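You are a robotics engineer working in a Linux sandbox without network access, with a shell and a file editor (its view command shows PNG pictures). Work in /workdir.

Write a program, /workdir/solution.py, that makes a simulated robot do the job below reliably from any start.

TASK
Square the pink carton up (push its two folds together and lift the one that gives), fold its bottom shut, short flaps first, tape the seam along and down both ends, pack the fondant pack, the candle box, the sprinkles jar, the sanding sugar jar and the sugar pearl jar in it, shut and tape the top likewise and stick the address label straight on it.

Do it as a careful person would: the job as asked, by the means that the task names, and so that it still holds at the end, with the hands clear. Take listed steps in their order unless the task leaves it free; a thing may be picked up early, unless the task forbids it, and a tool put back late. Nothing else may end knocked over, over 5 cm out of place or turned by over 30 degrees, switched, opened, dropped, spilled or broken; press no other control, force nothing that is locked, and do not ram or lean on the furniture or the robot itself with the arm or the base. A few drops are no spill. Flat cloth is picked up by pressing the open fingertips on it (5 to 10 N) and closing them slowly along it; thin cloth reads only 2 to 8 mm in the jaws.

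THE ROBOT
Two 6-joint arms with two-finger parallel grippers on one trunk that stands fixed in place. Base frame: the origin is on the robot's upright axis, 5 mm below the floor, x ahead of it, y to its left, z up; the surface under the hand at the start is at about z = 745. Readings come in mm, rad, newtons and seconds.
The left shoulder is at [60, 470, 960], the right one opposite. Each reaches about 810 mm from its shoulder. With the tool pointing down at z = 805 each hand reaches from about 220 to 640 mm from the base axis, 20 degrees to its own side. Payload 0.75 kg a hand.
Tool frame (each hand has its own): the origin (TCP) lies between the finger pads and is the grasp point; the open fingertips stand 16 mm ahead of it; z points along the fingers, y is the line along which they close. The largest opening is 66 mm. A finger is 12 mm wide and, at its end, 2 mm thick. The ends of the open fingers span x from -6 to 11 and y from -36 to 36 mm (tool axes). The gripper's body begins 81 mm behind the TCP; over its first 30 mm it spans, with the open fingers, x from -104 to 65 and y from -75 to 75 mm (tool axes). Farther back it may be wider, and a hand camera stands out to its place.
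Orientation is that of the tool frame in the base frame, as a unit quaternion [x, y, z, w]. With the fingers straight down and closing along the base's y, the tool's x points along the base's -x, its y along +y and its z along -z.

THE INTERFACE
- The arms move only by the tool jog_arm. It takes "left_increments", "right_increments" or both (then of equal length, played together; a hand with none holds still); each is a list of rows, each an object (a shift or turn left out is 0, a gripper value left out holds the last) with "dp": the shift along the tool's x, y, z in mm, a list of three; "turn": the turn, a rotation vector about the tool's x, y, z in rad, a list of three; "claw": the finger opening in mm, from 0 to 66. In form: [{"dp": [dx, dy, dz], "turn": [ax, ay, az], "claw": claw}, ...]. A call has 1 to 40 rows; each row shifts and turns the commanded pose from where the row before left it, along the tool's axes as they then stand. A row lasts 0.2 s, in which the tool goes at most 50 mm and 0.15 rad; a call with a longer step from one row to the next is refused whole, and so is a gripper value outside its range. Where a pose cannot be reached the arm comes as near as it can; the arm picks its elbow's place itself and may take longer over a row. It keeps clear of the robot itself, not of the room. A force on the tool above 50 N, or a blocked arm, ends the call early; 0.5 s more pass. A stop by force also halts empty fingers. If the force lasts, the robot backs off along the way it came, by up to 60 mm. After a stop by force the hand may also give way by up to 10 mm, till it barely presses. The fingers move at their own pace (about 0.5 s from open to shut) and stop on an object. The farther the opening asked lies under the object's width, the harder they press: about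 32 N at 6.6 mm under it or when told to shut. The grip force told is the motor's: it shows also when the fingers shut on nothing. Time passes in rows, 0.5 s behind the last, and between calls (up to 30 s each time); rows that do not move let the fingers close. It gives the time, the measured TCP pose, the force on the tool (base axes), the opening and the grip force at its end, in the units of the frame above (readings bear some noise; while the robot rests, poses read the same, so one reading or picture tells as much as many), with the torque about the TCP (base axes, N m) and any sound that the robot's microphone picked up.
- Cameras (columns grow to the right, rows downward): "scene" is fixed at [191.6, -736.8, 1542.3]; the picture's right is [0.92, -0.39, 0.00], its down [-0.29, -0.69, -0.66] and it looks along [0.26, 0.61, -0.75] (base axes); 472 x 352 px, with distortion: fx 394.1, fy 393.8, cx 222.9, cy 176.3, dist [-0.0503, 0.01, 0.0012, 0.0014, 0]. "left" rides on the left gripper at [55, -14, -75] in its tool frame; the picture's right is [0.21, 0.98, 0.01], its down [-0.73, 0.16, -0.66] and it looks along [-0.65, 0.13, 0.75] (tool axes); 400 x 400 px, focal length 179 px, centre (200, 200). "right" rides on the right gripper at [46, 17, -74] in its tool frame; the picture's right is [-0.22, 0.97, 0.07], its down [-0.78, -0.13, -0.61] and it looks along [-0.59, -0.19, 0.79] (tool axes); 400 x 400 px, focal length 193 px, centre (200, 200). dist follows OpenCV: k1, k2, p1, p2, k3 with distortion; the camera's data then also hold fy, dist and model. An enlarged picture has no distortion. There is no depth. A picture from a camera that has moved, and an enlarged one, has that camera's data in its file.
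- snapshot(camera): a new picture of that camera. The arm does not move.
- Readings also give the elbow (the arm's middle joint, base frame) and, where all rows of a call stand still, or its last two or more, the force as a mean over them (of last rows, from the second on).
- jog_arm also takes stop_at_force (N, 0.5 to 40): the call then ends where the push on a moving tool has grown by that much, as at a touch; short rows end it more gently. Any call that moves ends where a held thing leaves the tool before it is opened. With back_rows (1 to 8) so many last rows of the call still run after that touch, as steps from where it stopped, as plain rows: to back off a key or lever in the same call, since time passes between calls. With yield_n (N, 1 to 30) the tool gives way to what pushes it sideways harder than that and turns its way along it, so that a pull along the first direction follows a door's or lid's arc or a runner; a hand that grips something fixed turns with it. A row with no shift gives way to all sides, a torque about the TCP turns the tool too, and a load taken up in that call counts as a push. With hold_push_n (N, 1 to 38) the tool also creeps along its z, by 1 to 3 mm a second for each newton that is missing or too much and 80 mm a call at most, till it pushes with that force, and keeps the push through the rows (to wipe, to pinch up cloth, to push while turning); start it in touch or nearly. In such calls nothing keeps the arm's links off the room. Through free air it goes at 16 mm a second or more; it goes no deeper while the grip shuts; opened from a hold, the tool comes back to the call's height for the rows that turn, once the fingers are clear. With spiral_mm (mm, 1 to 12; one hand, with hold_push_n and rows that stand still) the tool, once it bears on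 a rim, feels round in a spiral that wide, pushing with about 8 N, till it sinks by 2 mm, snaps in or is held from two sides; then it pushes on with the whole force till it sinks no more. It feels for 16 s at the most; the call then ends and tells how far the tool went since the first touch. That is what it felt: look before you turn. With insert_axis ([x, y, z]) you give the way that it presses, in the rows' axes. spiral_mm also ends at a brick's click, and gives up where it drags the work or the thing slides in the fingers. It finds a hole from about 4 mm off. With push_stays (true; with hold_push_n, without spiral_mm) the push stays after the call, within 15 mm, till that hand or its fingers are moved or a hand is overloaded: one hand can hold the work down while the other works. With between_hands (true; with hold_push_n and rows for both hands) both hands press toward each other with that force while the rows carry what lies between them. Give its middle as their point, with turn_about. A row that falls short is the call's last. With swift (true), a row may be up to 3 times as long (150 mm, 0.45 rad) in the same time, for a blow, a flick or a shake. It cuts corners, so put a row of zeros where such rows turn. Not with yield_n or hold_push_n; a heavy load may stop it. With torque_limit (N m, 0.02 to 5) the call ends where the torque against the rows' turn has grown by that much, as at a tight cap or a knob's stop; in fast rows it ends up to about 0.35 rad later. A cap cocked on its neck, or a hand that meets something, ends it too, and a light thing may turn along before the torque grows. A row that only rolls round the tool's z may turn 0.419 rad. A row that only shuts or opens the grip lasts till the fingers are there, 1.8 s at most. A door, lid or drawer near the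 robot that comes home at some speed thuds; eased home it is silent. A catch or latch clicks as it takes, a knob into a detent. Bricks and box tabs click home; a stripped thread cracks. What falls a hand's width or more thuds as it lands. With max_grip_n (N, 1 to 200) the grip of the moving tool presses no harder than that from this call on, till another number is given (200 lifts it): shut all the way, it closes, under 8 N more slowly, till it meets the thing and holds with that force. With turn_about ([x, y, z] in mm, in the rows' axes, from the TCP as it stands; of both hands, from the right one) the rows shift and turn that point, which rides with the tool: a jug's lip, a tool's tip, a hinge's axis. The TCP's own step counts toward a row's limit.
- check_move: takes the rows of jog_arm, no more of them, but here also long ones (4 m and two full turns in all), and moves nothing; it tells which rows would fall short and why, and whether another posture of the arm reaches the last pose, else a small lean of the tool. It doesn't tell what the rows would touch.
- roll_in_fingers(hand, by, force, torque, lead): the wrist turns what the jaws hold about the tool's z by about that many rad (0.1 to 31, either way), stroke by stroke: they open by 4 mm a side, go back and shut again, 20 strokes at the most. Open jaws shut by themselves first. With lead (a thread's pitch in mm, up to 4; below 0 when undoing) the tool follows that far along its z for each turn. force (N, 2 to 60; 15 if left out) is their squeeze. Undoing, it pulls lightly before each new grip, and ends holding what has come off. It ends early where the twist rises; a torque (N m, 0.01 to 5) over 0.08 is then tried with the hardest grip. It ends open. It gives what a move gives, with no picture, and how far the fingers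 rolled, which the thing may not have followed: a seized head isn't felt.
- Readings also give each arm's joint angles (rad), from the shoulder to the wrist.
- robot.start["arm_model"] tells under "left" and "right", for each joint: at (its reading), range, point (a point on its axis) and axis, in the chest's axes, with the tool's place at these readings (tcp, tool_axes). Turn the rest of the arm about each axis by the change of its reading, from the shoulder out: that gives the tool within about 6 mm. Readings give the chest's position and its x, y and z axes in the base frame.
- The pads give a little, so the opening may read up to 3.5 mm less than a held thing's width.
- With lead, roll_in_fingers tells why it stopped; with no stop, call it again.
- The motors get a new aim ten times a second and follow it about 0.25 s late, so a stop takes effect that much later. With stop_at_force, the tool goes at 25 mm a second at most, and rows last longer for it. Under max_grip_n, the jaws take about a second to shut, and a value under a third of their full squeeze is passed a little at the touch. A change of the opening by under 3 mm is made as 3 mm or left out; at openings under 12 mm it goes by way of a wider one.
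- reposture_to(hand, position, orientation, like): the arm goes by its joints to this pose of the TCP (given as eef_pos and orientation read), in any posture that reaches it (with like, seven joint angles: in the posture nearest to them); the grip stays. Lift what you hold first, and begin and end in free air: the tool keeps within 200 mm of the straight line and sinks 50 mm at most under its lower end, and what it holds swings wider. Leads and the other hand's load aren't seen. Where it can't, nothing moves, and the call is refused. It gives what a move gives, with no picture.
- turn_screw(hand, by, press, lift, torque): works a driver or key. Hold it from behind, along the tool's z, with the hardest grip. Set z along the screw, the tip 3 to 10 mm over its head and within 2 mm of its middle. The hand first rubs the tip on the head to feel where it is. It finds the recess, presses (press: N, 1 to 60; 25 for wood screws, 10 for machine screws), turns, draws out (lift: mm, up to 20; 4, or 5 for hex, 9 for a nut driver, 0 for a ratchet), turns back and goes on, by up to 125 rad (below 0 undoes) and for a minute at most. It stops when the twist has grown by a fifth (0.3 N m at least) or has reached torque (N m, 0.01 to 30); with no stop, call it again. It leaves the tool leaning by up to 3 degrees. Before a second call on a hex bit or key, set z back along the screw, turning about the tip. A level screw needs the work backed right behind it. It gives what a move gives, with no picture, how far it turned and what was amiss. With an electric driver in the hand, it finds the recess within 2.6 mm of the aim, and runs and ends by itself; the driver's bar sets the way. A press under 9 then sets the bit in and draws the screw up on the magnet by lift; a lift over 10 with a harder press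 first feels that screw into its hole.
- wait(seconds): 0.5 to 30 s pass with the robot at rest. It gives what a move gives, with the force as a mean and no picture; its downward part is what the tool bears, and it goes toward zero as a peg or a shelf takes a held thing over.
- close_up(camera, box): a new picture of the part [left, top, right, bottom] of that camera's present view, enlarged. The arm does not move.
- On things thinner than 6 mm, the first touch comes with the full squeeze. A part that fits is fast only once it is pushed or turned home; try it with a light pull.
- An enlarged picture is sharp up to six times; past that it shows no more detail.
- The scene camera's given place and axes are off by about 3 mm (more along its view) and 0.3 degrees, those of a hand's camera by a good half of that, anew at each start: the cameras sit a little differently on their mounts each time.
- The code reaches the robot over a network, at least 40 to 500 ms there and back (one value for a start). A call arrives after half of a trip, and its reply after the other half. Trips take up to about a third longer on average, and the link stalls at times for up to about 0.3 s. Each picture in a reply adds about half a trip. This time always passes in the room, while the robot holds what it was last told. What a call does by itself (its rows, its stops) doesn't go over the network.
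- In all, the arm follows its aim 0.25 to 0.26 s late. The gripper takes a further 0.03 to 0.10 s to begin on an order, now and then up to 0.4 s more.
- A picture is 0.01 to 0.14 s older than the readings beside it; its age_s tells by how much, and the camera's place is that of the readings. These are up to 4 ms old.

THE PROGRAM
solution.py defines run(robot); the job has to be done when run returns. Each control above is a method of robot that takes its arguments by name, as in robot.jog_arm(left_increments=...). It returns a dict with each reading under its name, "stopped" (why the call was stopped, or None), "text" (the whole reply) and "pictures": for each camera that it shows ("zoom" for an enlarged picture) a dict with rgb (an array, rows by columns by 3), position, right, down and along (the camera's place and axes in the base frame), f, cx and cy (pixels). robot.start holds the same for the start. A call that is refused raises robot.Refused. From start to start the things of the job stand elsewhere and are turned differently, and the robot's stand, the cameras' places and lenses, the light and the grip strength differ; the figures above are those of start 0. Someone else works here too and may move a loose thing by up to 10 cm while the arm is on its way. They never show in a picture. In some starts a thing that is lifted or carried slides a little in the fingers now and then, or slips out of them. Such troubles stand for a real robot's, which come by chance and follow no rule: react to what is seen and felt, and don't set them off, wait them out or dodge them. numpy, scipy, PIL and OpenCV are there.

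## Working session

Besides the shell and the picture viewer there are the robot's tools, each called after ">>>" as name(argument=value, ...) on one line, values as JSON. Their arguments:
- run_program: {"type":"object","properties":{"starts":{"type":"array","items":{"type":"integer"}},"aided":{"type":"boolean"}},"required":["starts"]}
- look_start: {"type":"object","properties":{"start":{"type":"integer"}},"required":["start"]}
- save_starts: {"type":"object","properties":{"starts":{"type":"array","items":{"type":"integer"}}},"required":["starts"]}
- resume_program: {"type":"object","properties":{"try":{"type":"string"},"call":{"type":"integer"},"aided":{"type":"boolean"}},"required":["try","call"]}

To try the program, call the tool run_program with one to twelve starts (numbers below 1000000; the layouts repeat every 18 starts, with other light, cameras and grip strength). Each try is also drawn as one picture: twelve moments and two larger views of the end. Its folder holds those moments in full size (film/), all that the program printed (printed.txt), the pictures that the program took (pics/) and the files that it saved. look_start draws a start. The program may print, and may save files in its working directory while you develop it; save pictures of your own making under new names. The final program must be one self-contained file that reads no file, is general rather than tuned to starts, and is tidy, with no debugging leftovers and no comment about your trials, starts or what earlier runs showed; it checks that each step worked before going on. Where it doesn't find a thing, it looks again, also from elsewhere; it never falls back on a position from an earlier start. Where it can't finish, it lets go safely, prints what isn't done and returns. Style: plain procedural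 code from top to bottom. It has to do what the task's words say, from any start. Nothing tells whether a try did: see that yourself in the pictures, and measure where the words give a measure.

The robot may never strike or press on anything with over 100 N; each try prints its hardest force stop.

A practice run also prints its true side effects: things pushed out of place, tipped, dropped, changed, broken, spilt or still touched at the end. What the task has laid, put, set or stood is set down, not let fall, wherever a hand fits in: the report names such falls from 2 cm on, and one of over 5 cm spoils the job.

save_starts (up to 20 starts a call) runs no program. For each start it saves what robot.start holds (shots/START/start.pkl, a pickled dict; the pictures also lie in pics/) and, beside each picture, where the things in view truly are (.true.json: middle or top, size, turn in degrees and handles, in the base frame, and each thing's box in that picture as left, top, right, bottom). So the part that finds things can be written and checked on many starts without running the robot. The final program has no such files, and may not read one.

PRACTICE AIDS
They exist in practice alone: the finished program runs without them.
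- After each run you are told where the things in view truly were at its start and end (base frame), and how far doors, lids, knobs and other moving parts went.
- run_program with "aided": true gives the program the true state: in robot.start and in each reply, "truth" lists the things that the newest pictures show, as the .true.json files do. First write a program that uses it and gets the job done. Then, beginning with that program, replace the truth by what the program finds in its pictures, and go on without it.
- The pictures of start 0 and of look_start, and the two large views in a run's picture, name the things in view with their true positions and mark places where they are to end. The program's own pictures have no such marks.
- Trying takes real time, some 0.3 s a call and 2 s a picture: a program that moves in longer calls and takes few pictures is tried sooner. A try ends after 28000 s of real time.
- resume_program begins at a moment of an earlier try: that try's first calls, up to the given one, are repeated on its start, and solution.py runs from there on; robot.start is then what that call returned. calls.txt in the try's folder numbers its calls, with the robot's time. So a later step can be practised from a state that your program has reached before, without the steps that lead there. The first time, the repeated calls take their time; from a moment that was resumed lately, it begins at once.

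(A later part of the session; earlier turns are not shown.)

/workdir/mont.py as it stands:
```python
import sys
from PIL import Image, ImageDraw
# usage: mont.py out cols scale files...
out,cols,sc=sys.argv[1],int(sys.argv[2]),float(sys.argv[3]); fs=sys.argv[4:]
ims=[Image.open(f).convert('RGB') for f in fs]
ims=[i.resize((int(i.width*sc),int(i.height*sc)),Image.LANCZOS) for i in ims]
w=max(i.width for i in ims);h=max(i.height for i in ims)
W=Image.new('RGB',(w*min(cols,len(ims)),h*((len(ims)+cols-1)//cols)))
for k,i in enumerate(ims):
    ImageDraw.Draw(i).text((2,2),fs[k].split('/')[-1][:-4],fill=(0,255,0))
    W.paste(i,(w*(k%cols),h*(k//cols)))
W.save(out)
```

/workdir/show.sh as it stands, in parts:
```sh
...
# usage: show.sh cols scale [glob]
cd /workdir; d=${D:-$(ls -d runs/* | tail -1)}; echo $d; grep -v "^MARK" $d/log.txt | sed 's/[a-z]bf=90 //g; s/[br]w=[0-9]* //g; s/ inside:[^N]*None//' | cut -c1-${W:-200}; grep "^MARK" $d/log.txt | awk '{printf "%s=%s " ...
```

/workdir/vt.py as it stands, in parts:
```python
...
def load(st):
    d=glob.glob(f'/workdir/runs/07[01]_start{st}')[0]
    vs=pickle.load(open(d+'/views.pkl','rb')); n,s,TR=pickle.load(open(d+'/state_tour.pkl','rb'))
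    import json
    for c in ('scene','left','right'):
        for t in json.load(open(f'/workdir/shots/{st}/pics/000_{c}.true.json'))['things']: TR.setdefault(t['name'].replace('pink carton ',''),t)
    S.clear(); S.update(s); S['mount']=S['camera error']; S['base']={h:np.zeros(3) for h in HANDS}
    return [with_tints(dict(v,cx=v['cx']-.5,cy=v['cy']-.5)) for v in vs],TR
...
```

```bash
cd /workdir; cut -c1-170 runs/072_start0/log.txt; for s in 3 12; do grep -v seen runs/072_start$s/log.txt | cut -c1-170; done;  grep -v seen runs/072_start6/log.txt | sed 's/ inside:[^N]*None//' | cut -c1-190
```

```text
gauge [-3.7 -3.5  2.1]
MARK survey call 35 t 69.9 14:09:37
slide 40.0 29.0 [[471.0, -252.0, -100.0], [428.0, -266.0, -90.0], [385.0, -280.0, -79.0]]
slide 40.0 29.0 [[471.0, -252.0, -100.0], [428.0, -266.0, -90.0], [385.0, -280.0, -79.0]]
[38] seen candle box [329.   6. -79.] err [ 1.4  1.6 -0.2] sc 0.47 [0.1 0.1] [98 27]
[41] grip candle box t=82.0 | l p[327   8 764] e[-1  3 -4] F[-5 10  3] M[-1 -1  1] w41.5
shift candle box left 35 [420.  268.9 769.3]
[44] put t=88.8 | l p[419 268 770] e[-1 -1  0] F[ 1 -1  2] M[1 0 1] w41.5
[47] seen candle box [417. 267.  46.] err [ 3.1  0.4 -0.4] sc 0.53 [0.2 0.2] [76 46]
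[51] seen white jar [489. -32. -90.] err [0.4 0.1 0. ] sc 0.73 [0.2 0.1] [145  93]
[54] grip white jar t=109.1 | l p[489 -34 813] e[ 0 -2  0] F[-10  15   2] M[-2  1  0] w42.2
shift white jar left 35 [420.  146.7 813.6]
[57] put t=115.6 | l p[419 146 813] e[ 0  0 -1] F[ 0 -2  2] M[1 1 0] w42.2
[60] seen white jar [419. 146. -90.] err [ 2.7 -0.1  0. ] sc 0.74 [0.1 0.1] [169 183]
[64] carton [ 471. -252. -100.] err [-0.8  0.1 -0.1] 2 in 0.96 out 0.01 [75 70 55]
[66] press t=131.7 | r p[ 469 -262  773] e[1 4 1] F[-4 -1 15] M[-4  5  0] w66.0
[71] carton [ 393. -283.  -81.] err [-0.6  0.2 -0.2] 2 in 0.95 out 0.01 [67 65 45]
slide 50.0 29.0 [[393.0, -283.0, -81.0], [389.0, -281.0, -80.0], [385.0, -280.0, -79.0]]
[74] carton [ 393. -283.  -81.] err [-0.6  0.2 -0.2] 2 in 0.96 out 0.01 [70 65 45]
MARK laid call 74 t 138.8 14:10:27
[76] at t=148.5 | l p[362 -85 760] e[ 2 -1 -1] F[-5 11  7] M[1 0 0] w0.0 | r p[ 420 -431  772] e[ 3 -3 -1] F[10 -5 -5] M[-1  1  2] w66.0
MARK at call 76 t 148.5 14:10:30
[77] push 5 h 24 t=150.5 | l p[362 -85 760] e[ 2 -2 -1] F[-5 13  7] M[ 0 -1  0] w0.0 | r p[ 419 -430  792] e[ 2 -3 -1] F[ 0 -8 -4] M[-3  0  1] w66.0
[79]  TRUE lbf=0 rbf=-0 btf=0 ltf=0 rtf=-0 bw=178 lw=2 rw=2 carton:[ 384 -203  753] y-81 t3 inside:[ 339 -206  830] y-81 tNone
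[80] push 9 h 24 t=152.8 | l p[362 -86 759] e[ 2 -2 -1] F[-7 20  9] M[ 0  0 -1] w0.0 | r p[ 419 -430  792] e[ 2 -2  0] F[  2 -14  -4] M[-3  1  2] w66.0
[81]  TRUE lbf=0 rbf=-0 btf=0 ltf=0 rtf=-0 bw=178 lw=2 rw=2 carton:[ 384 -203  753] y-81 t3 inside:[ 339 -205  830] y-81 tNone
  [82] stopped in row 16 (right hand): the arm was blocked; the commanded pose is now the measured one
[82] 100 t=157.1 | l p[363 -87 759] e[0 0 0] F[-1  4  1] M[-3 -1  0] w0.0 | r p[ 422 -407  902] e[0 0 0] F[-1  0  2] M[ 0  1 -1] w66.0
[83]  TRUE lbf=0 rbf=-0 btf=0 ltf=0 rtf=-0 bw=178 lw=2 rw=2 carton:[ 385 -197  786] y-80 t21 inside:[ 337 -177  858] y-80 tNone
  [84] stopped in row 8 (right hand): the arm was blocked; the commanded pose is now the measured one
[86] 135 t=170.8 | l p[339  28 950] e[-2 -1  1] F[ 5 -7 -3] M[ 0 -2  0] w0.0 | r p[ 378 -220  856] e[ -4  -5 -13] F[-6 -5  1] M[-1  1  0] w66.0
[87]  TRUE bbf=-0 fbf=0 lbf=-1 btf=0 ftf=-0 ltf=0 bw=178 lw=2 carton:[ 387 -200  747] y-80 t0 inside:[ 343 -208  823] y-80 tNone
[93] carton [ 382. -195.  -81.    4.] err [-0.6  9.1 -1. ] 2 in 0.91 out 0.01 [65 62 63]
END square Failed('not square') [('s_open', 1597)]
[94]  TRUE bbf=-0 fbf=0 lbf=-1 btf=0 bw=178 lw=2 rw=2 carton:[ 387 -200  747] y-80 t0 inside:[ 343 -208  823] y-80 tNone
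gauge [ 0.1 -0.5  0.3]
MARK survey call 35 t 62.8 14:09:35
slide 34.0 18.0 [[425.0, -239.0, -60.0], [415.0, -250.0, -69.0], [405.0, -260.0, -79.0]]
slide 34.0 18.0 [[425.0, -239.0, -60.0], [415.0, -250.0, -69.0], [405.0, -260.0, -79.0]]
[41] grip fondant pack t=74.3 | l p[299  41 766] e[ 0 -1 -1] F[ 1 -2  2] M[1 1 0] w47.6
shift fondant pack left 35 [420.  268.9 767.6]
[44] put t=80.3 | l p[418 268 767] e[-1 -1 -1] F[1 0 3] M[0 1 0] w47.6
[54] grip blue jar t=96.7 | l p[403  16 798] e[ 0 -1 -4] F[  8 -12   5] M[ 2  1 -1] w44.3
shift blue jar left 37 [273.3 244.4 802.5]
[57] put t=103.2 | l p[273 244 802] e[ 0  0 -1] F[2 0 3] M[ 1  0 -2] w44.3
[64] carton [ 424. -239.  -60.] err [-0.2 -0.   0.1] 2 in 0.97 out 0.00 [77 63 66]
[66] press t=114.6 | r p[ 431 -248  765] e[0 3 3] F[-2 -1 22] M[5 5 0] w66.0
[71] carton [ 416. -250.  -66.] err [0.1 0.3 0.1] 2 in 0.97 out 0.00 [79 59 67]
slide 54.0 18.0 [[416.0, -250.0, -66.0], [410.0, -255.0, -73.0], [405.0, -260.0, -79.0]]
[74] carton [ 416. -250.  -66.] err [0.1 0.3 0.1] 2 in 0.97 out 0.00 [79 61 67]
[76] press t=127.5 | r p[ 421 -260  765] e[0 3 3] F[-7  0 27] M[-6 -3 -3] w66.0
[81] carton [ 407. -258.  -72.] err [-0.2  0.3  0.1] 2 in 0.97 out 0.00 [80 62 67]
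slide 54.0 18.0 [[407.0, -258.0, -72.0], [406.0, -259.0, -75.0], [405.0, -260.0, -79.0]]
[84] carton [ 407. -258.  -72.] err [-0.2  0.3  0.1] 2 in 0.97 out 0.00 [80 62 67]
[86] press t=140.1 | r p[ 410 -270  764] e[-1  2  3] F[-8 -3 27] M[3 2 0] w65.8
[91] carton [ 407. -258.  -72.] err [-0.2  0.2  0.1] 2 in 0.97 out 0.00 [79 61 66]
slide 54.0 18.0 [[407.0, -258.0, -72.0], [406.0, -259.0, -75.0], [405.0, -260.0, -79.0]]
[94] carton [ 407. -258.  -72.] err [-0.2  0.2  0.1] 2 in 0.97 out 0.00 [79 62 66]
[96] press t=153.0 | r p[ 411 -269  765] e[0 3 3] F[-2  0 27] M[-7  1 -2] w65.9
[101] carton [ 407. -258.  -72.] err [-0.2  0.3  0.1] 2 in 0.97 out 0.00 [79 62 68]
slide 54.0 18.0 [[407.0, -258.0, -72.0], [406.0, -259.0, -76.0], [405.0, -260.0, -79.0]]
[104] carton [ 407. -258.  -72.] err [-0.2  0.3  0.1] 2 in 0.97 out 0.00 [80 62 68]
[106] press t=165.6 | r p[ 410 -269  765] e[-1  3  3] F[-3  0 29] M[-7  2 -3] w65.9
[111] carton [ 407. -258.  -72.] err [-0.   0.3  0. ] 2 in 0.97 out 0.00 [80 62 66]
END laid Failed('the flat carton could not be slid into reach') [('lay_out', 1233)]
[113]  TRUE bbf=0 fbf=0 lbf=0 rbf=-0 bw=178 lw=2 rw=2 carton:[ 384 -186  737] y-72 t0 inside:[ 342 -200  814] y-72 tNone
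gauge [ 6.6  0.2 -0.9]
MARK survey call 35 t 59.1 14:09:34
slide 41.0 23.0 [[487.0, -198.0, 12.0], [436.0, -239.0, -38.0], [385.0, -280.0, -87.0]]
slide 41.0 23.0 [[487.0, -198.0, 12.0], [436.0, -239.0, -38.0], [385.0, -280.0, -87.0]]
[41] grip blue jar t=68.8 | l p[472   6 805] e[2 0 1] F[-3  5  2] M[0 0 0] w43.9
shift blue jar left 37 [273.3 195.6 804.7]
[44] put t=75.0 | l p[273 196 808] e[1 1 3] F[-1  2 11] M[ 2  2 -1] w43.9
[51] carton [ 486. -198.   12.] err [-1.1 -0.1 -0.2] 2 in 0.94 out 0.01 [65 74 46]
[53] press t=86.1 | r p[ 503 -189  770] e[2 6 3] F[-9 -4 20] M[-2  4 -2] w66.0
[59] carton [ 403. -268.  -27.] err [-0.7  0.2  0.2] 2 in 0.96 out 0.00 [71 49 40]
slide 48.0 24.0 [[403.0, -268.0, -27.0], [344.0, -274.0, -57.0], [385.0, -280.0, -87.0]]
[62] carton [ 403. -268.  -27.] err [-0.6  0.2  0.2] 2 in 0.97 out 0.00 [69 48 40]
[64] press t=102.9 | r p[ 417 -272  770] e[1 2 3] F[ 0  1 24] M[-2  0  0] w66.0
[69] carton [ 388. -277.  -83.] err [-1.4  1.3 -0.1] 2 in 0.96 out 0.00 [74 67 42]
slide 51.0 24.0 [[388.0, -277.0, -83.0], [387.0, -279.0, -85.0], [385.0, -280.0, -87.0]]
[72] carton [ 388. -277.  -83.] err [-1.3  1.2 -0.1] 2 in 0.96 out 0.00 [73 67 41]
MARK laid call 72 t 112.6 14:10:20
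[74] at t=119.5 | l p[364 -79 753] e[-1 -2 -2] F[-6 11  5] M[-1 -1  0] w0.0 | r p[ 403 -422  764] e[-1  2 -3] F[ 7 -2 -4] M[1 0 0] w66.0
MARK at call 74 t 119.5 14:10:23
[75] push 5 h 23 t=121.3 | l p[365 -79 754] e[-1 -2 -1] F[-5 13  4] M[ 0 -1  1] w0.0 | r p[ 402 -422  786] e[-2  1 -1] F[ 0 -6 -5] M[ 0 -2  0] w66.0
[77]  TRUE bbf=0 lbf=0 rbf=-0 btf=0 rtf=-0 bw=178 lw=2 rw=2 carton:[ 373 -196  750] y-84 t3 inside:[ 329 -196  827] y-84 tNone
[78] push 9 h 24 t=122.7 | l p[365 -79 754] e[ 0 -2 -1] F[-1 13  4] M[0 1 0] w0.0 | r p[ 402 -422  787] e[-2  1  0] F[  1 -12  -4] M[-1 -1 -2] w66.0
[79]  TRUE bbf=0 lbf=0 rbf=-0 btf=0 rtf=-0 bw=178 lw=2 rw=2 carton:[ 374 -196  751] y-84 t4 inside:[ 329 -196  827] y-84 tNone
  [80] stopped in row 17 (right hand): the arm was blocked (hand on something outside); the commanded pose is now the measured one
[80] 100 t=126.6 | l p[365 -78 752] e[0 0 0] F[-3  3  1] M[ 0 -1  1] w0.0 | r p[ 410 -395  899] e[0 0 0] F[3 1 1] M[0 1 0] w66.0
[81]  TRUE lbf=0 rbf=-0 btf=0 ltf=0 rtf=-0 bw=178 lw=2 rw=2 carton:[ 376 -188  783] y-82 t21 inside:[ 328 -166  855] y-82 tNone
[84] 135 t=136.6 | l p[351  41 941] e[-1  4 -2] F[ 5 -7 -3] M[-1 -1  0] w0.0 | r p[ 378 -219  846] e[ -2 -11 -18] F[-5 -4  1] M[0 2 1] w66.0
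[85]  TRUE bbf=0 fbf=0 lbf=0 btf=0 ftf=-0 ltf=0 bw=178 lw=2 carton:[ 377 -197  744] y-82 t0 inside:[ 333 -203  821] y-82 tNone
[91] carton [ 391. -286.  -85.   77.] err [  7.1 -89.5  -3.1] 2 in 0.68 out 0.23 [ 3 10  0]
END square Failed('not square') [('s_open', 1597)]
[92]  TRUE bbf=0 fbf=0 lbf=0 btf=0 rtf=0 bw=178 lw=2 carton:[ 377 -197  744] y-82 t0 inside:[ 333 -203  821] y-82 tNone
gauge [-5.8  0.7  0.5]
MARK survey call 35 t 66.1 14:09:46
slide 51.0 15.0 [[424.0, -150.0, -91.0], [405.0, -215.0, -89.0], [385.0, -280.0, -87.0]]
slide 51.0 15.0 [[424.0, -150.0, -91.0], [405.0, -215.0, -89.0], [385.0, -280.0, -87.0]]
[38] carton [ 424. -149.  -91.] err [-0.5  0.2  0.4] 2 in 0.95 out 0.00 [74 76 78]
[40] press t=73.5 | r p[ 418 -158  766] e[-5  5  1] F[-9 -5 20] M[-5  0 -2] w65.9
[45] carton [ 395. -281.  -87.] err [-0.1  0.9  0.2] 2 in 0.94 out 0.01 [79 77 78]
slide 48.0 15.0 [[395.0, -281.0, -87.0], [340.0, -281.0, -87.0], [385.0, -280.0, -87.0]]
[48] carton [ 395. -281.  -87.] err [-0.2  0.9  0.2] 2 in 0.94 out 0.01 [79 78 78]
MARK laid call 48 t 81.9 14:10:01
[50] at t=89.4 | l p[388 -82 752] e[ 3 -2 -1] F[-3 11  9] M[ 1  2 -2] w0.0 | r p[ 404 -431  764] e[ 3 -3 -1] F[ 6 -6  1] M[-4  1  0] w65.9
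MARK at call 50 t 89.4 14:10:05
[51] push 5 h 26 t=91.4 | l p[389 -83 752] e[ 4 -3  0] F[1 7 6] M[ 1 -1  0] w0.0 | r p[ 404 -431  786] e[ 2 -3  1] F[  2 -10  -7] M[-1 -2  0] w65.9
[53]  TRUE bbf=0 lbf=0 rbf=-0 btf=0 ftf=-0 ltf=0 bw=178 lw=2 carton:[ 398 -204  747] y-88 t3
[54] push 9 h 27 t=93.3 | l p[389 -83 752] e[ 4 -3 -1] F[-2 18  8] M[0 0 1] w0.0 | r p[ 404 -430  787] e[ 3 -3  3] F[  5 -13  -5] M[-4  0  1] w65.9
[55]  TRUE bbf=0 lbf=0 rbf=-0 btf=0 ftf=-0 ltf=0 bw=178 lw=2 carton:[ 398 -204  747] y-88 t3
[56] 100 t=99.3 | l p[372 -93 751] e[-13  -9   0] F[ 3  0 -1] M[-8  1  1] w0.0 | r p[ 384 -257  903] e[-10   2  -4] F[ -7 -11   0] M[-2  0  1] w65.9
[57]  TRUE bbf=0 lbf=0 btf=0 ltf=0 rtf=-0 bw=50 lw=130 rw=130 carton:[ 389 -262  770] y-87 t2
[60] 135 t=107.5 | l p[377  31 938] e[-2 -3 -2] F[ 9 -8 -2] M[ 0  1 -1] w0.0 | r p[ 388 -216  866] e[-3 -3  5] F[-6 -8 24] M[5 5 1] w65.2
[61]  TRUE bbf=0 rbf=0 btf=0 ftf=0 rtf=-0 bw=45 lw=135 rw=135 carton:[ 387 -249  740] y-93 t0
[67] carton [ 386. -278.  -91.   91.] err [-0.9 -2.8  0.5] 90 in 0.83 out 0.02 [95 32 84]
MARK square call 67 t 117.3 14:10:35
[69] pinch t=127.2 | r p[ 267 -245  897] e[-1  6  3] F[ 0 -5  6] M[ 2 -4  2] w10.8
[70] tipped t=133.2 | r p[ 473 -198  989] e[-2  9  4] F[-12  -6  -3] M[ 0 -2  0] w2.5
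[71]  TRUE bbf=0 fbf=1 lbf=-0 rbf=0 btf=0 bw=91 lw=89 rw=89 carton:[ 332 -228  866] y-88 t89
MARK stood call 73 t 139.0 14:10:48
[76] carton [ 403. -226.  -87.   88.   -2.    3.    4.    2.] err [-0.3 -0.5  0.6] 89 in 0.77 out 0.02 [70 41 90]
[76]  TRUE bbf=0 fbf=1 lbf=0 rbf=-0 ftf=1 rtf=-0 bw=91 lw=89 rw=89 carton:[ 333 -228  865] y-87 t90
[82] carton [ 414. -179.  -66.   91.    0.   -8.   12.  -14.] err [ -3.  -16.3 -50.9] 88 in 0.66 out 0.14 [ 6 15 35]
[82]  TRUE bbf=0 fbf=0 lbf=0 rbf=-0 btf=0 ftf=1 ltf=0 bw=92 lw=88 carton:[ 399 -237  865] y-15 t90
[88] carton [ 488. -198.  -26.   82.   -3.    0.    3.    1.] err [-0.3  2.4 -1. ] 80 in 0.71 out 0.02 [64 46 88]
[88]  TRUE bbf=0 fbf=-0 lbf=-1 rbf=-0 ftf=1 ltf=-0 bw=100 lw=80 carton:[ 449 -264  865] y-25 t90
[94] carton [ 417. -170.  -16.   82.   -0.   -2.    5.    2.] err [ 0.  -0.2 -1.6] 80 in 0.72 out 0.02 [68 32 84]
[94]  TRUE bbf=0 fbf=0 lbf=-1 rbf=-0 btf=-0 ftf=1 ltf=-0 bw=100 lw=80 carton:[ 391 -241  865] y-14 t90
MARK set call 94 t 183.5 14:11:19
[97] carton [ 417. -169.  -16.   82.    0.   -1.    5.    2.] err [ 0.   0.2 -1.7] 80 in 0.72 out 0.02 [72 31 86]
[97]  TRUE bbf=0 fbf=0 lbf=-1 rbf=-0 btf=-0 ftf=1 ltf=-0 bw=100 lw=80 carton:[ 391 -241  865] y-14 t90
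[98]  t=190.9 | l p[283 -64 978] e[0 0 0] F[ 0 -3  3] M[1 1 1] w65.9 | r p[ 551 -163  971] e[0 0 0] F[1 0 4] M[-1  1  0] w0.0
[99]  TRUE bbf=0 fbf=0 lbf=-1 rbf=0 ltf=-0 rtf=0 bw=100 lw=80 rw=80 carton:[ 389 -239  865] y-14 t90
[100]  t=194.3 | l p[364 -77 903] e[ -1   7 -21] F[ 0 -3  3] M[1 1 0] w65.9 | r p[ 479 -156  913] e[ -7   0 -11] F[-3 -1  6] M[-1  3 -1] w0.0
[101]  TRUE bbf=-7 fbf=-1 rbf=23 btf=0 rtf=0 bw=110 lw=70 rw=70 carton:[ 360 -283  865] y19 t90
MARK short call 101 t 194.3 14:11:27
[102]  t=197.5 | l p[364 -77 903] e[ -1   7 -21] F[ 2 -3  2] M[1 0 0] w65.9 | r p[ 471 -198  914] e[ -3   0 -11] F[4 3 9] M[-2  4  0] w0.0
[103]  TRUE bbf=-7 fbf=-1 rbf=17 btf=0 ftf=1 rtf=0 bw=109 rw=71 carton:[ 351 -283  865] y18 t90
[104]  t=201.2 | l p[ 375 -114  947] e[15  7 12] F[ 2  6 21] M[-15  38   7] w41.3 | r p[ 476 -206  913] e[  2  -8 -12] F[ 3 -1  7] M[2 2 1] w0.0
[105]  TRUE bbf=-3 fbf=-1 lbf=1 rbf=19 btf=1 rtf=0 bw=101 rw=79 carton:[ 358 -293  865] y14 t90
MARK fork call 105 t 201.2 14:11:34
[107]  TRUE bbf=-33 fbf=7 lbf=1 rbf=16 btf=-17 bw=107 lw=73 rw=73 carton:[ 314 -343  865] y10 t91
  [108] stopped in row 14 (right hand): the force on the tool passed its limit at 50 N (the readings are from after the stop); the commanded pose is now the measured one
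[108]  t=211.1 | l p[397 -98 941] e[0 0 0] F[0 1 0] M[-1  5 -2] w41.9 | r p[ 360 -193  963] e[0 0 0] F[4 1 3] M[-3  2  3] w0.0
[109]  TRUE bbf=-7 fbf=10 lbf=-1 rbf=20 btf=-13 bw=113 lw=67 rw=67 carton:[ 334 -277  863] y6 t90
MARK right call 109 t 211.1 14:11:44
[110]  t=213.7 | l p[313 -78 958] e[-8 -2  2] F[  3 -16  -1] M[ 0  1 -1] w65.9 | r p[ 360 -194  964] e[ 1 -1  1] F[5 1 3] M[-4  2  2] w0.0
[111]  TRUE bbf=-12 fbf=4 lbf=-2 rbf=16 btf=-5 bw=108 lw=72 rw=72 carton:[ 333 -270  864] y5 t90
MARK out call 111 t 213.7 14:11:47
[113] hold t=220.8 | l p[ 420 -151  886] e[ -1  13 -43] F[ 2 -3  3] M[-1  0 -1] w65.7 | r p[ 359 -195  962] e[-1 -2  0] F[1 0 2] M[-1  1  1] w0.0
[114]  TRUE bbf=-10 fbf=6 lbf=-3 rbf=11 btf=-6 bw=144 lw=36 rw=36 carton:[ 326 -271  865] y-18 t90
MARK bhold call 116 t 225.4 14:11:58
MARK bshut call 116 t 225.4 14:11:58
swing 98.49722690965608 [-50. 100. -30.]
[121] gun t=232.7 | r p[ 553 -468  764] e[ 0 -1  1] F[-15   0   5] M[-2  0  1] w21.7
[125] carton [ 390. -270.   -7.   85.   90.   92.   90.   63.] err [-6.8  1.   3.1] 66 in 0.60 out 0.20 [11  3 21]
[125]  TRUE bbf=-12 fbf=1 lbf=-1 rbf=11 btf=-6 bw=114 lw=66 rw=66 carton:[ 360 -335  865] y-10 t90 pe gun:[ 566 -373 1006] y-1 t70
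END btape Failed('the carton does not stand as it should') [('<lambda>', 1598), ('taping', 1594), ('roll_tape', 1356), ('see_carton', 863)]
[126]  TRUE bbf=-12 fbf=1 lbf=-1 rbf=11 btf=-6 bw=114 lw=66 rw=66 carton:[ 360 -335  865] y-10 t90 pe gun:[ 566 -373 1006] y-1 t70
```

```bash
cd /workdir && python3 - <<'E'
import json
for st in (0,6,12):
    T={t['name']:t for c in ('scene','left','right') for t in json.load(open(f'shots/{st}/pics/000_{c}.true.json'))['things']}
    for k,t in T.items():
        if 'carton' in k and ('top' not in k) and (st==0 or 'wall' in k): print(st,k,{a:b for a,b in t.items() if a in('size','foot_top_z','centre','pivot','tilt','yaw','mass')})
E
python3 mont.py tmp/a.png 3 1 runs/072_start0/p0079.png runs/072_start0/p0083.png runs/072_start6/p0055.png runs/072_start6/c0082.png; ls runs | tr '\n' ' ' | cut -c1-900
```

```text
0 pink carton inside {'size': [208.0, 138.0], 'yaw': -100.0}
0 pink carton front bottom flap {'centre': [401.0, -159.0, 747.0], 'pivot': [438.0, -166.0, 747.0]}
0 pink carton left bottom flap {'centre': [411.0, -125.0, 753.0], 'pivot': [448.0, -132.0, 753.0]}
0 pink carton back bottom flap {'centre': [374.0, -307.0, 756.0], 'pivot': [412.0, -313.0, 756.0]}
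0 pink carton right bottom flap {'centre': [372.0, -342.0, 749.0], 'pivot': [410.0, -349.0, 749.0]}
0 pink carton left wall {'centre': [494.0, -140.0, 753.0], 'pivot': [481.0, -214.0, 754.0]}
0 pink carton back wall {'centre': [462.0, -322.0, 756.0], 'pivot': [443.0, -431.0, 754.0]}
0 pink carton right wall {'centre': [456.0, -357.0, 749.0], 'pivot': [469.0, -283.0, 748.0]}
6 pink carton left wall {'centre': [433.0, -40.0, 747.0], 'pivot': [431.0, -115.0, 747.0]}
6 pink carton back wall {'centre': [428.0, -225.0, 749.0], 'pivot': [425.0, -335.0, 747.0]}
12 pink carton left wall {'centre': [373.0, -221.0, 750.0], 'pivot': [447.0, -206.0, 751.0]}
12 pink carton back wall {'centre': [554.0, -183.0, 753.0], 'pivot': [662.0, -160.0, 751.0]}
002_start11 003_start11 004_start8 005_start6 006_start6 007_start6 008_start6 009_start6 010_start6 011_start6 012_start6 013_start6 014_start6 015_start6 016_start24 016_start6 016_start9 017_start6 018_start6 019_start6 020_start6 021_start6 022_start6 023_start6 024_start6 025_start6 026_start6 027_start6 028_start6 029_start6 030_start6 031_start6 032_start6 033_start6 034_start6 035_start6 036_start6 037_start6 038_start6 039_start6 040_start6 041_start6 042_start6 043_start6 044_start6 045_start6 046_start6 047_start6 048_start6 049_start6 050_start6 051_start6 052_start6 053_start6 054_start6 055_start6 056_start6 057_start6 058_start6 059_start6 060_start6 061_start6 062_start6 063_start6 064_start6 065_start6 066_start6 067_start6 068_start6 069_start6 070_start0 070_start1 070_start10 070_start11 070_start2 070_start3 070_start4 070_start5 070_start6 070_start7 070_start8 070_
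```

View /workdir/tmp/a.png

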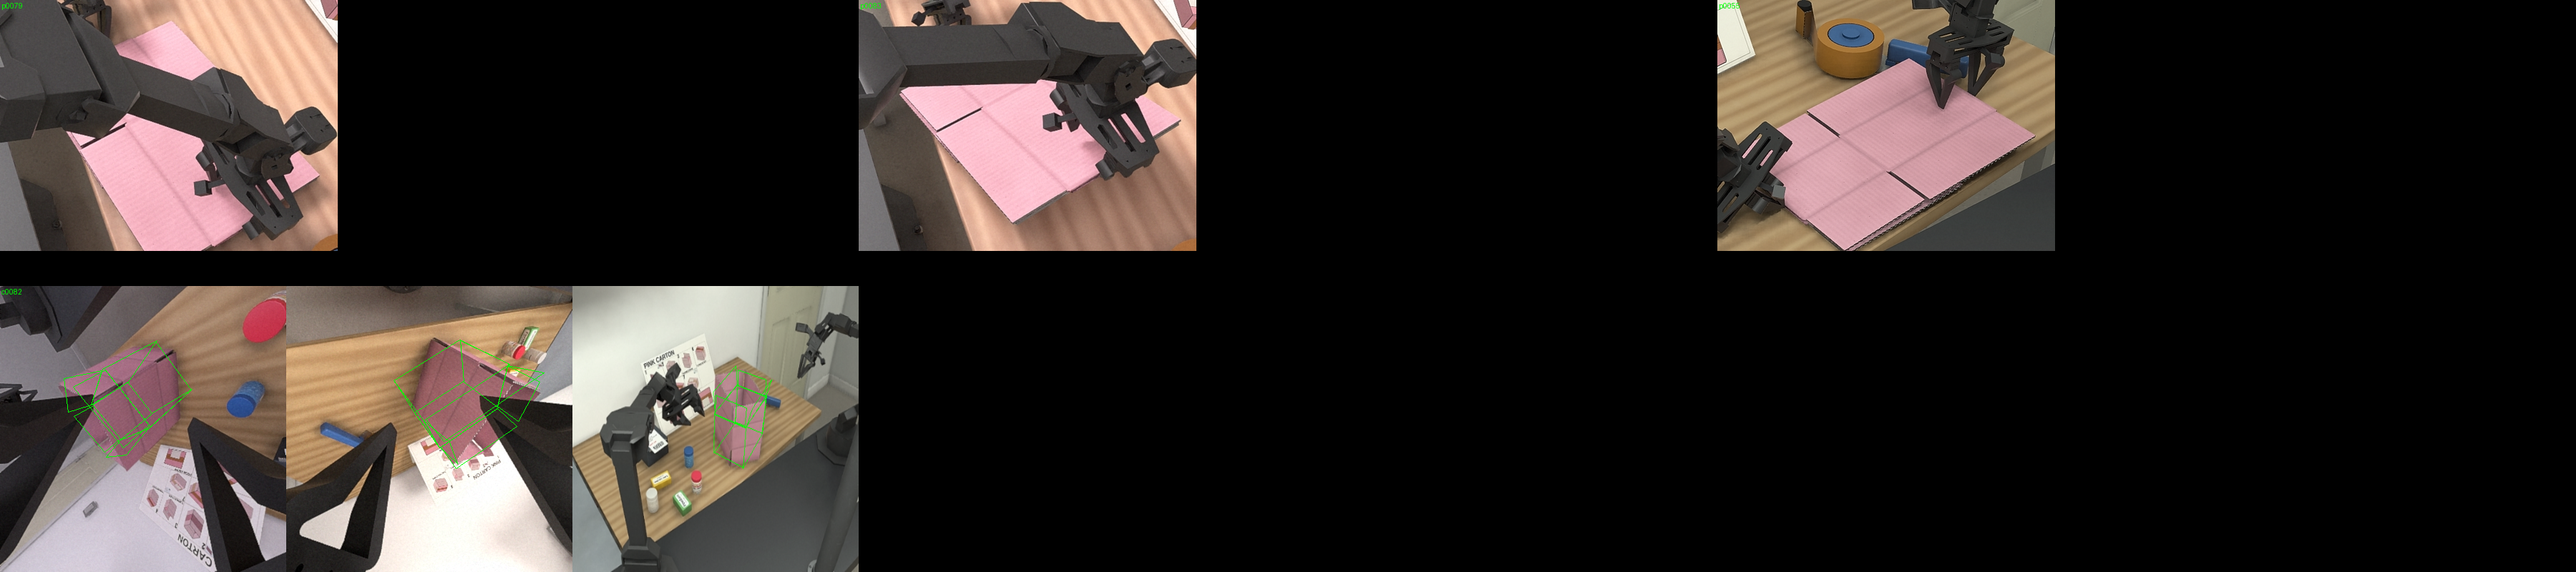

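```bash
cd /workdir && python3 mont.py tmp/a.png 2 1 runs/072_start6/p0099.png runs/072_start6/p0101.png; grep -l "MARK short" runs/0[2-6]*/log.txt | tr '\n' ' '; grep -h -B3 "MARK short" runs/06*/log.txt | cut -c1-220 | tail -12
```

```text
runs/029_start6/log.txt runs/030_start6/log.txt runs/031_start6/log.txt runs/032_start6/log.txt runs/035_start6/log.txt runs/051_start6/log.txt runs/053_start6/log.txt runs/057_start6/log.txt runs/058_start6/log.txt 
```

View /workdir/tmp/a.png

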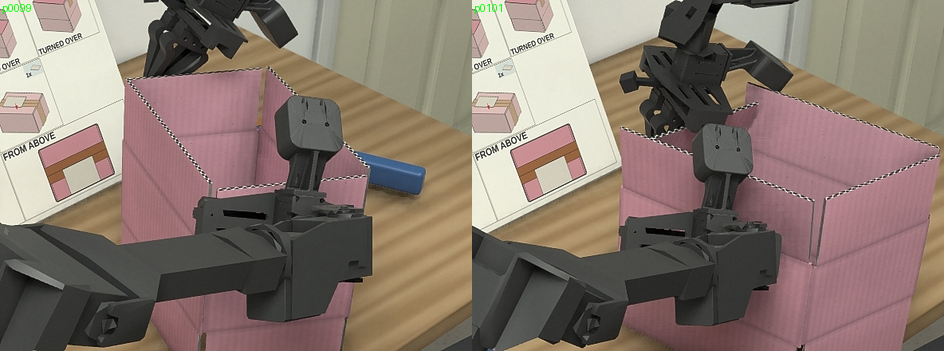

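```bash
cd /workdir && ls runs/035_start6 | grep -v png | tr '\n' ' '; ls tmp | tr '\n' ' '; for r in 032 035 058; do echo == $r; grep -v "^MARK" runs/${r}_start6/log.txt | sed 's/ inside:[^N]*None//' | cut -c1-170 | head -14; done
```

```text
calls.txt film log.txt pics printed.txt rec.pkl solution.py state_locked.pkl state_short.pkl a.png b.png both.sh c1.py c2.py c3.py c4.py c5.py cal.pkl cal.py cal0.pkl cal1.pkl cal10.pkl cal11.pkl cal12.pkl cal13.pkl cal14.pkl cal15.pkl cal16.pkl cal17.pkl cal2.pkl cal3.pkl cal4.pkl cal5.pkl cal6.pkl cal7.pkl cal8.pkl cal9.pkl e.py e2.py edges0.pkl edges1.pkl edges10.pkl edges11.pkl edges12.pkl edges13.pkl edges14.pkl edges15.pkl edges16.pkl edges17.pkl edges2.pkl edges3.pkl edges4.pkl edges5.pkl edges6.pkl edges7.pkl edges8.pkl edges9.pkl exp.py flip_splay.py fric.py g.py k.py k2.py kin.py lay.py m0.png m1.png o1 o2 o3 open.py open2.py pack.py pre.py sid.py sv.py sv0.pkl sv1.pkl sv10.pkl sv11.pkl sv12.pkl sv13.pkl sv14.pkl sv15.pkl sv16.pkl sv17.pkl sv2.pkl sv3.pkl sv4.pkl sv5.pkl sv6.pkl sv7.pkl sv8.pkl sv9.pkl t1.py t1_0.pkl t1_1.pkl t1_10.pkl t1_11.pkl t1_12.pkl t1_13.pkl t1_14.pkl t1_15.pkl t1_16.pkl t1_17.pkl t1_2.pkl t1_3.pkl t1_4.pkl t1_5.pkl t1_6.pkl t1_7.pkl t1_8.pkl t1_9.pkl t2.py topfork.py tour.py whole.py == 032
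[87]  t=146.6 | l p[449  95 919] e[2 0 4] F[1 0 5] M[-1  2 -1] w40.0 | r p[403 -70 918] e[-2  2  3] F[1 1 6] M[0 1 0] w0.0
[88]  t=150.1 | l p[434  96 933] e[4 4 1] F[ 8 -5 -5] M[-2  3  0] w6.3 | r p[403 -71 916] e[-2  2  2] F[1 0 5] M[1 1 0] w0.0
[89]  TRUE bbf=28 fbf=-0 lbf=87 rbf=100 rtf=0 bw=93 lw=87 rw=87 carton:[333 -30 865] y-67 t87
{'left': array([ 0.7,  0.3,  2.1, -0.4, -0.4, -0.6]), 'right': array([ 0.6,  0.5,  1.7,  1.2,  1. , -1.9])}
[90]  t=151.9 | l p[433  94 934] e[3 2 2] F[ 6 -5 -3] M[0 3 0] w6.2 | r p[ 421 -134  994] e[ 3 -3 -1] F[ 0  0 -5] M[ 1 -2 -1] w0.0
[91]  TRUE bbf=28 fbf=-0 lbf=86 rbf=88 ltf=-0 bw=92 lw=88 rw=88 carton:[331 -30 865] y-67 t86
[92]  t=156.1 | l p[329  53 927] e[-9 -3 -5] F[-6 15  4] M[ -3   3 -10] w4.1 | r p[ 434 -147  997] e[ 17 -16   3] F[ 7 -2 -3] M[0 1 2] w0.0
[93]  TRUE bbf=42 fbf=1 lbf=89 rbf=88 ltf=-0 bw=93 lw=87 rw=87 carton:[ 335 -102  866] y-27 t88
{'left': array([ 1.4,  0.6,  1.6,  1.9, -1.3, -1.9]), 'right': array([ 0.4,  0.3,  1.6,  1. ,  1.2, -1.8])}
  [95] stops so far: 1 | stopped in row 11 (right hand): the arm was blocked; the commanded pose is now the measured one
[95]  t=162.1 | l p[337  70 921] e[0 0 0] F[0 4 3] M[-5 11 -2] w6.7 | r p[ 382 -133  981] e[0 0 0] F[4 3 3] M[0 0 0] w0.0
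[96]  TRUE bbf=49 fbf=21 lbf=92 rbf=89 ltf=38 bw=93 lw=87 rw=87 carton:[298 -73 849] y-47 t82
  [97] stops so far: 1
[97]  t=165.5 | l p[ 269   19 1041] e[-6 -2 -1] F[ 0  0 -5] M[-1  1 -1] w29.7 | r p[ 380 -134  980] e[-2 -1 -1] F[3 3 0] M[ 1 -1 -1] w0.0
== 035
{'left': array([ 0.7, -0.1,  2.4,  1.8,  0.6, -1.9]), 'right': array([ 0.4,  0.2,  2. ,  1.3,  1.1, -1.7])}
[87]  t=146.2 | l p[320  64 928] e[6 4 1] F[-1  3 16] M[ 7 -4  3] w65.2 | r p[345 -80 925] e[ 3 -2 -2] F[ 2 -1 13] M[-3 -4 -1] w64.8
[88]  TRUE bbf=-1 fbf=-2 lbf=100 rbf=101 ltf=-0 rtf=0 lw=87 rw=87 carton:[314  -9 865] y-78 t90
[89]  t=148.2 | l p[331  58 942] e[6 2 4] F[-3  5  7] M[ 5 -6 -7] w65.7 | r p[358 -70 939] e[7 0 1] F[-2 -4 12] M[-4 -6  3] w64.5
[90]  TRUE bbf=-1 fbf=21 lbf=96 rbf=94 ltf=-0 bw=93 lw=87 rw=87 carton:[307 -11 865] y-78 t90
[91]  t=150.0 | l p[344  59 943] e[5 0 4] F[-5  3 14] M[ 8 -2 -4] w55.9 | r p[369 -65 940] e[5 1 1] F[-2 -2 12] M[-3 -3  2] w56.1
[92]  TRUE bbf=-1 fbf=41 lbf=93 rbf=93 ltf=-0 bw=93 lw=87 rw=87 carton:[310  -9 865] y-79 t90
[93]  t=151.6 | l p[350  60 936] e[ 4 -1  1] F[-4  2 14] M[ 6  1 -2] w45.2 | r p[375 -65 933] e[ 3  2 -2] F[-3 -3 13] M[-5  0  2] w46.1
[94]  TRUE bbf=-1 fbf=58 lbf=94 rbf=94 ltf=-0 bw=93 lw=87 rw=87 carton:[308  -9 865] y-79 t90
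[95]  t=153.8 | l p[339  70 931] e[-4 -6  2] F[  7 -17   2] M[-12  -6   1] w33.7 | r p[360 -67 927] e[-15  14  -1] F[ 1 11 10] M[4 1 1] w29.5
[96]  TRUE bbf=-1 fbf=66 lbf=94 rbf=94 rtf=0 bw=93 lw=87 rw=87 carton:[296   0 865] y-79 t90
[97]  t=155.9 | l p[326  75 931] e[-13 -19   7] F[ 11 -33   0] M[-14  -6   2] w31.6 | r p[345 -66 929] e[-34  33   5] F[ 0 27  4] M[10 -1 -2] w22.5
[98]  TRUE bbf=-1 fbf=66 lbf=93 rbf=87 rtf=0 bw=93 lw=87 rw=87 carton:[283   5 865] y-80 t90
[99]  t=158.3 | l p[331 140 960] e[0 1 4] F[ 6 -6 -3] M[ 1 -1  1] w39.6 | r p[ 387 -144  954] e[-1  0 -2] F[ 8  5 -3] M[ 0  1 -2] w40.5
== 058
[179]  TRUE bbf=90 fbf=90 btf=-53 ftf=-53 ltf=-0 rtf=0 bw=93 lw=87 rw=87 carton:[ 390 -254  791] y169 t90
[183]  TRUE bbf=90 fbf=90 lbf=90 btf=-53 ftf=-53 ltf=-38 bw=93 lw=87 carton:[ 388 -247  791] y169 t90
shift fondant pack 17.439352097398857 [283.5  49.6 754. ]
[186] grip t=331.6 | l p[306 216 766] e[ 1  0 -2] F[0 0 2] M[ 0 -1  0] w45.4
[188] put t=337.4 | l p[284  51 766] e[ 1  2 -1] F[ 1 -1  2] M[ 1  1 -1] w45.4
fondant pack 22.180866546729703
[194] grip t=351.8 | r p[283  51 763] e[ 0 -2 -5] F[-1 -1  1] M[1 1 0] w45.2
[196] put t=358.1 | r p[ 396 -177  772] e[-2  1 -1] F[1 0 2] M[-1  1  0] w45.2
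[198]  TRUE fbf=90 btf=-53 ftf=-53 ltf=-38 rtf=-39 bw=93 lw=87 rw=87 carton:[ 388 -247  791] y169 t90
shift candle box 17.60811657721259 [282.7  49.1 751. ]
[201] grip t=373.3 | l p[441 246 757] e[-3  1 -5] F[-6  2  2] M[ 0 -1  0] w42.1
[203] put t=381.9 | l p[282  52 759] e[ 0  4 -2] F[0 0 1] M[-2  0  0] w42.1
candle box 19.446854061764714
[209] grip t=395.4 | r p[283  51 756] e[ 0 -4 -6] F[3 7 0] M[0 1 0] w42.1
```

```bash
cd /workdir && for r in 036 037 038 039 040; do echo $r $(grep "^MARK" runs/${r}_start6/log.txt | awk '{printf "%s ",$2}'); done; for r in 035; do sed -n '/^def run(robot)/,/^_run/p' runs/${r}_start6/solution.py | head -30 | cut -c1-220; done;  sed -n '/^def run(robot)/,/^_run/p' runs/037_start6/solution.py | head -22 | cut -c1-220
```

```text
036 turned A B tent
037 hold grip gun
038 pre top
039 grip pre top anchor c131 c133 c135 c137 c139 c141 cut
040 top anchor c133 c135 c137 c139 c141 c143 c145 cut
def run(robot):
    dev_begin(robot,27,'out175'); T=S['T']
    travel(**{h:way(aimed(h)[0]+vec(-20,100*SIDE[h],50)) for h in HANDS})
    C,a,m=frame()
    def tip(h,r,z,roll,claw,f=0):
        e=SIDE[h]*a; R=aim(e*np.cos(np.radians(27))-np.sin(np.radians(27))*UP,x=-UP); s=np.sign(R[:,1]@m); R=spin(R[:,2],-SIDE[h]*roll)@R
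        return way(C+(r-110)*e-30*m+z*UP-R@vec(0,s*(claw/2+1),16),R,claw,push=-f*UP)
    arc=lambda h,t,f:tip(h,48*np.sin(np.radians(t))-3*np.cos(np.radians(t)),48*np.cos(np.radians(t))+3*np.sin(np.radians(t)),20,66,f)
    w={h:[arc(h,*t) for t in ((-30,0),(20,0),(50,2),(75,4),(100,9))] for h in HANDS}
    lock={h:[tip(h,*k) for k in ((47,-7,50,66,10),(47,-9,75,58,11),(47,-10,90,48,12),(36,-8,90,30,11),(22,-5,90,14,11),(22,0,90,40,0),(-30,15,90,40,0))] for h in HANDS}
    travel(**{h:onto(h,dict(w[h][0],p=w[h][0]['p']+20*UP),*w[h],*lock[h]) for h in HANDS}); travel(**{h:w[h][0] for h in HANDS})
    log(S['aim']); move(**w,speed=60); rep(); peek(C,200); mark('short')
    for i in (0,1,2,3,4):
        move(**{h:lock[h][i] for h in HANDS},speed=40); rep(); peek(C,200)
    move(**{h:lock[h][5:] for h in HANDS},speed=60); rep(); peek(C,200)
    log(S['aim']); mark('locked')

_run=run
def run(robot):
    import traceback
    try: _run(robot)
    except Exception as e:
        log('EXC',repr(e)[:300],[(f.name,f.lineno) for f in traceback.extract_tb(e.__traceback__)][1:],traceback.extract_tb(e.__traceback__)[1].line[:80])
def run(robot):
    dev_begin(robot,36,'tent'); T=S['T']; robot=S['robot']
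    C,a,m=frame()
    R=aim(.6*a-UP,x=-UP); p=C-30*a+1.5*UP-16*R[:,2]
    travel(left=onto('left',way(p+80*UP,R,62),way(p,R))); move(left=way(p+2*UP,push=-24*UP),speed=60); rep(); peek(C,200); mark('hold')
    g=dict(centre=[593,-430,767],yaw=30); u=heading(g['yaw']); v=np.cross(UP,u)
    H=vec(*g['centre'])-92.9*u-16.6*v; H[2]=T+29; log(g)
    R=aim(-UP,x=-u)@spin(vec(0,1,0),-25); p=H+45*u-6*UP
    travel(right=onto('right',way(p+120*UP,R,45),way(p,R))); travel(right=way(p+50*UP)); robot.snapshot(camera='right')
    move(right=[way(p),way(claw=0),way(claw=0)],speed=80); rep(); peek(H+100*u,200); robot.snapshot(camera='right'); mark('grip')
    move(right=way(p+150*UP),speed=80); rep(); peek(H+100*u+150*UP,200); robot.snapshot(camera='right'); log(TR['blue tape gun']); mark('gun')

_run=run
def run(robot):
    import traceback
    try: _run(robot)
    except Exception as e:
        log('EXC',repr(e)[:300],[(f.name,f.lineno) for f in traceback.extract_tb(e.__traceback__)][1:],traceback.extract_tb(e.__traceback__)[1].line[:80])
```

```bash
cd /workdir && cat > rec.py <<'E'
import pickle,glob,numpy as np
np.set_printoptions(precision=2,suppress=True,linewidth=200)
def recs(run):
    out={}
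    with open(glob.glob(f'/workdir/runs/{run}*/rec.pkl')[0],'rb') as f:
        while True:
            try: r=pickle.load(f)
            except EOFError: return out
            out[r[0]]=r
E
python3 - <<'E'
from rec import *
R=recs('072_start6')
for n in (91,98,100):
    r=R[n]; print(n,r[1],r[3].get('right_eef_pos'),R[n+1][4]['command']['right'][0],r[3].get('right_joint angles'),R[n+1][4]['trim']['right'],R[n+1][4]['lead']['right'],r[3]['text'][-200:] if n==98 else '')
s=pickle.load(open('runs/072_start6/state_short.pkl','rb'))[1]; print(s['box'],s['standing'],s['base'],s['seen']['leaflet'])
E
```

```text
91 jog_arm [267.9, -390.6, 1039.7] [ 269.41 -388.57 1039.44] [-0.066, -0.644, 0.0, 2.29, 0.501, 1.326, -0.632] [ 0.01  0.01 -0.02 -0.01 -0.01  0.06] [ 0.02 -0.   -0.   -0.   -0.02  0.07] 
98 jog_arm [558.7, -162.1, 968.4] [ 570.87 -174.58  966.39] [0.421, 0.578, 0.0, 1.126, 0.452, 1.093, 2.004] [-0.01  0.   -0.03 -0.   -0.    0.04] [-0.03  0.01 -0.02  0.   -0.    0.03] ut the tool's z of: [4.538, -1.571]
right joints allow a turn about the tool's z of: [1.047, -5.061]
chest position: [-0.0, -0.1, 959.9]
chest axes: [[1.0, 0.0, 0.0], [0.0, 1.0, 0.0], [0.0, 0.0, 1.0]]
100 jog_arm [486.4, -153.9, 912.3] [ 500.1  -164.37  905.34] [0.597, 0.52, 0.0, 1.333, 0.122, 1.08, 2.288] [-0.01  0.   -0.03 -0.   -0.    0.04] [-0.02  0.03 -0.01 -0.    0.    0.04] 
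(array([ 416.7 , -169.37,  915.23]), array([ 0.96, -0.27,  0.  ]), array([0.27, 0.96, 0.  ])) [ 416.7  -169.37  -15.94   81.94    0.05   -1.25    4.75    1.83] {'left': array([-4.43,  1.2 ,  1.28]), 'right': array([-0.38, -1.41, -2.35])} [703.78 -74.14   8.42  40.   420.     2.  ]
```

```bash
cd /workdir && python3 - <<'E'
from rec import *
R=recs('072_start6')
print(R[98][3]['text'][-700:],list(R[98][3]))
for n,r in R.items():
    if r[1]=='jog_arm' and 28<n<101: print(n,*[(1000*R[n+1][4]['lead'][h]).round().astype(int) for h in('left','right')],r[3].get('right_eef_pos'))
E
```

```text
1, 0.06, 0.07]
left_gripper_width: 65.9
left_grip_force: 0.2
left_joint angles: [1.459, 0.572, 0.0, 1.351, -1.19, 1.056, 1.492]
left_elbow: [83.9, 259.1, 1179.9]
right_eef_pos: [558.7, -162.1, 968.4]
right_orientation: [0.731, 0.627, 0.231, -0.141]
right_wrist_force: [1.3, 0.7, 4.3]
right_moment: [-0.08, 0.13, -0.01]
right_gripper_width: 0.0
right_grip_force: 19.7
right_joint angles: [0.421, 0.578, 0.0, 1.126, 0.452, 1.093, 2.004]
right_elbow: [255.0, -382.9, 1179.0]
left joints allow a turn about the tool's z of: [4.538, -1.571]
right joints allow a turn about the tool's z of: [1.047, -5.061]
chest position: [-0.0, -0.1, 959.9]
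chest axes: [[1.0, 0.0, 0.0], [0.0, 1.0, 0.0], [0.0, 0.0, 1.0]] ['stopped', 'text', 'time', 'left_eef_pos', 'left_orientation', 'left_wrist_force', 'left_moment', 'left_gripper_width', 'left_grip_force', 'left_joint angles', 'left_elbow', 'right_eef_pos', 'right_orientation', 'right_wrist_force', 'right_moment', 'right_gripper_width', 'right_grip_force', 'right_joint angles', 'right_elbow', "left joints allow a turn about the tool's z of", "right joints allow a turn about the tool's z of", 'chest position', 'chest axes', 'truth', 'pics']
31 [  1  -7  10  28   5 -12] [ 36 -65   5  -7 -34 115] [250.8, -453.3, 1016.6]
35 [ -5   7  -8   7   0 -15] [ 39   9 -26 -18 -23  84] [266.6, -388.5, 1040.0]
39 [ -5   7  -8   7   0 -15] [-25  19 -43  24  26   6] [417.0, -151.1, 781.7]
40 [ -5   7  -8   7   0 -15] [-19  41 -35  23  22   2] [423.7, -155.0, 765.5]
41 [ -5   7  -8   7   0 -15] [-19  -8 -47  23  22   2] [395.1, -291.7, 876.9]
42 [ -5   7  -8   7   0 -15] [ 35  -2  -9  -4 -24  85] [264.8, -390.0, 1042.6]
49 [ 11  10 -21  22  -4 -10] [-7 -1  8  8  6 30] [416.2, -444.6, 775.7]
50 [ 22  13 -18  21  -4 -11] [12 -5  4 10  3 50] [408.8, -433.3, 763.3]
51 [ 40  14 -20  24  -6 -11] [ 33 -21  -9   9  12  50] [408.2, -432.8, 785.4]
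54 [ 64  11 -24  28 -11 -11] [ 61 -21  -9  17  16  50] [409.1, -432.3, 786.6]
56 [ 44  -7   2  24  -2 -11] [ 37   9 -19  14  -5  50] [391.0, -256.5, 901.9]
58 [ 44  -7   2  24  -2 -11] [15 38  3 -3  8 50] [385.5, -252.9, 884.9]
59 [  2 -15   6  13   2   5] [15 38  3 -3  8 50] [385.1, -253.0, 883.8]
60 [  2 -15   6  13   2   5] [-1 30 -3 -7  7 50] [395.4, -213.2, 866.1]
63 [  2 -15   6  13   2   5] [ -9 -21 -20  -1   6  34] [402.3, -335.8, 957.7]
64 [ -3 -11   3   5   0  -1] [ 32  -3  -9  -5 -25  85] [260.2, -390.3, 1034.9]
68 [ -3 -11   3   5   0  -1] [-58   7 -51  17 -12 -41] [205.5, -238.0, 906.7]
69 [ -3 -11   3   5   0  -1] [-19   9 -47  12 -15 -35] [262.6, -235.0, 893.3]
70 [ -3 -11   3   5   0  -1] [-19   9 -47  20  -9 -35] [482.4, -195.8, 988.4]
72 [ -3 -11   3   5   0  -1] [-19   9 -47  20  -9 -35] [481.2, -196.3, 1059.2]
73 [ -3 -11   3   5   0  -1] [ 19   2 -12  -9 -17  89] [270.6, -388.2, 1045.3]
77 [ -3 -11   3   5   0  -1] [-27  42 -74  17  28  27] [328.7, -219.3, 1025.9]
78 [ -3 -11   3   5   0  -1] [-19  14 -47  19  20  19] [398.0, -231.3, 1036.4]
79 [ -3 -11   3   5   0  -1] [ 25   0  -7   1 -21  71] [267.8, -390.0, 1038.7]
83 [ -3 -11   3   5   0  -1] [-30  45 -83  17  33  18] [327.6, -203.5, 1020.9]
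84 [ -3 -11   3   5   0  -1] [-19  17 -47  21  25  12] [395.3, -244.0, 1034.7]
85 [ -3 -11   3   5   0  -1] [ 34  -3  -4  -7 -24  87] [267.2, -389.7, 1038.9]
89 [ -3 -11   3   5   0  -1] [-25  34 -68   3  29  23] [455.3, -245.6, 1026.4]
90 [ -3 -11   3   5   0  -1] [-11   8 -47   8  25  16] [396.2, -231.1, 1041.0]
91 [ -3 -11   3   5   0  -1] [ 22  -3  -4  -4 -16  73] [267.9, -390.6, 1039.7]
98 [  4 -11  25   3 -14  12] [-27  14 -22   4  -1  32] [558.7, -162.1, 968.4]
100 [  5  15  34  22 -16  12] [-19  34  -9  -5   0  36] [486.4, -153.9, 912.3]
```

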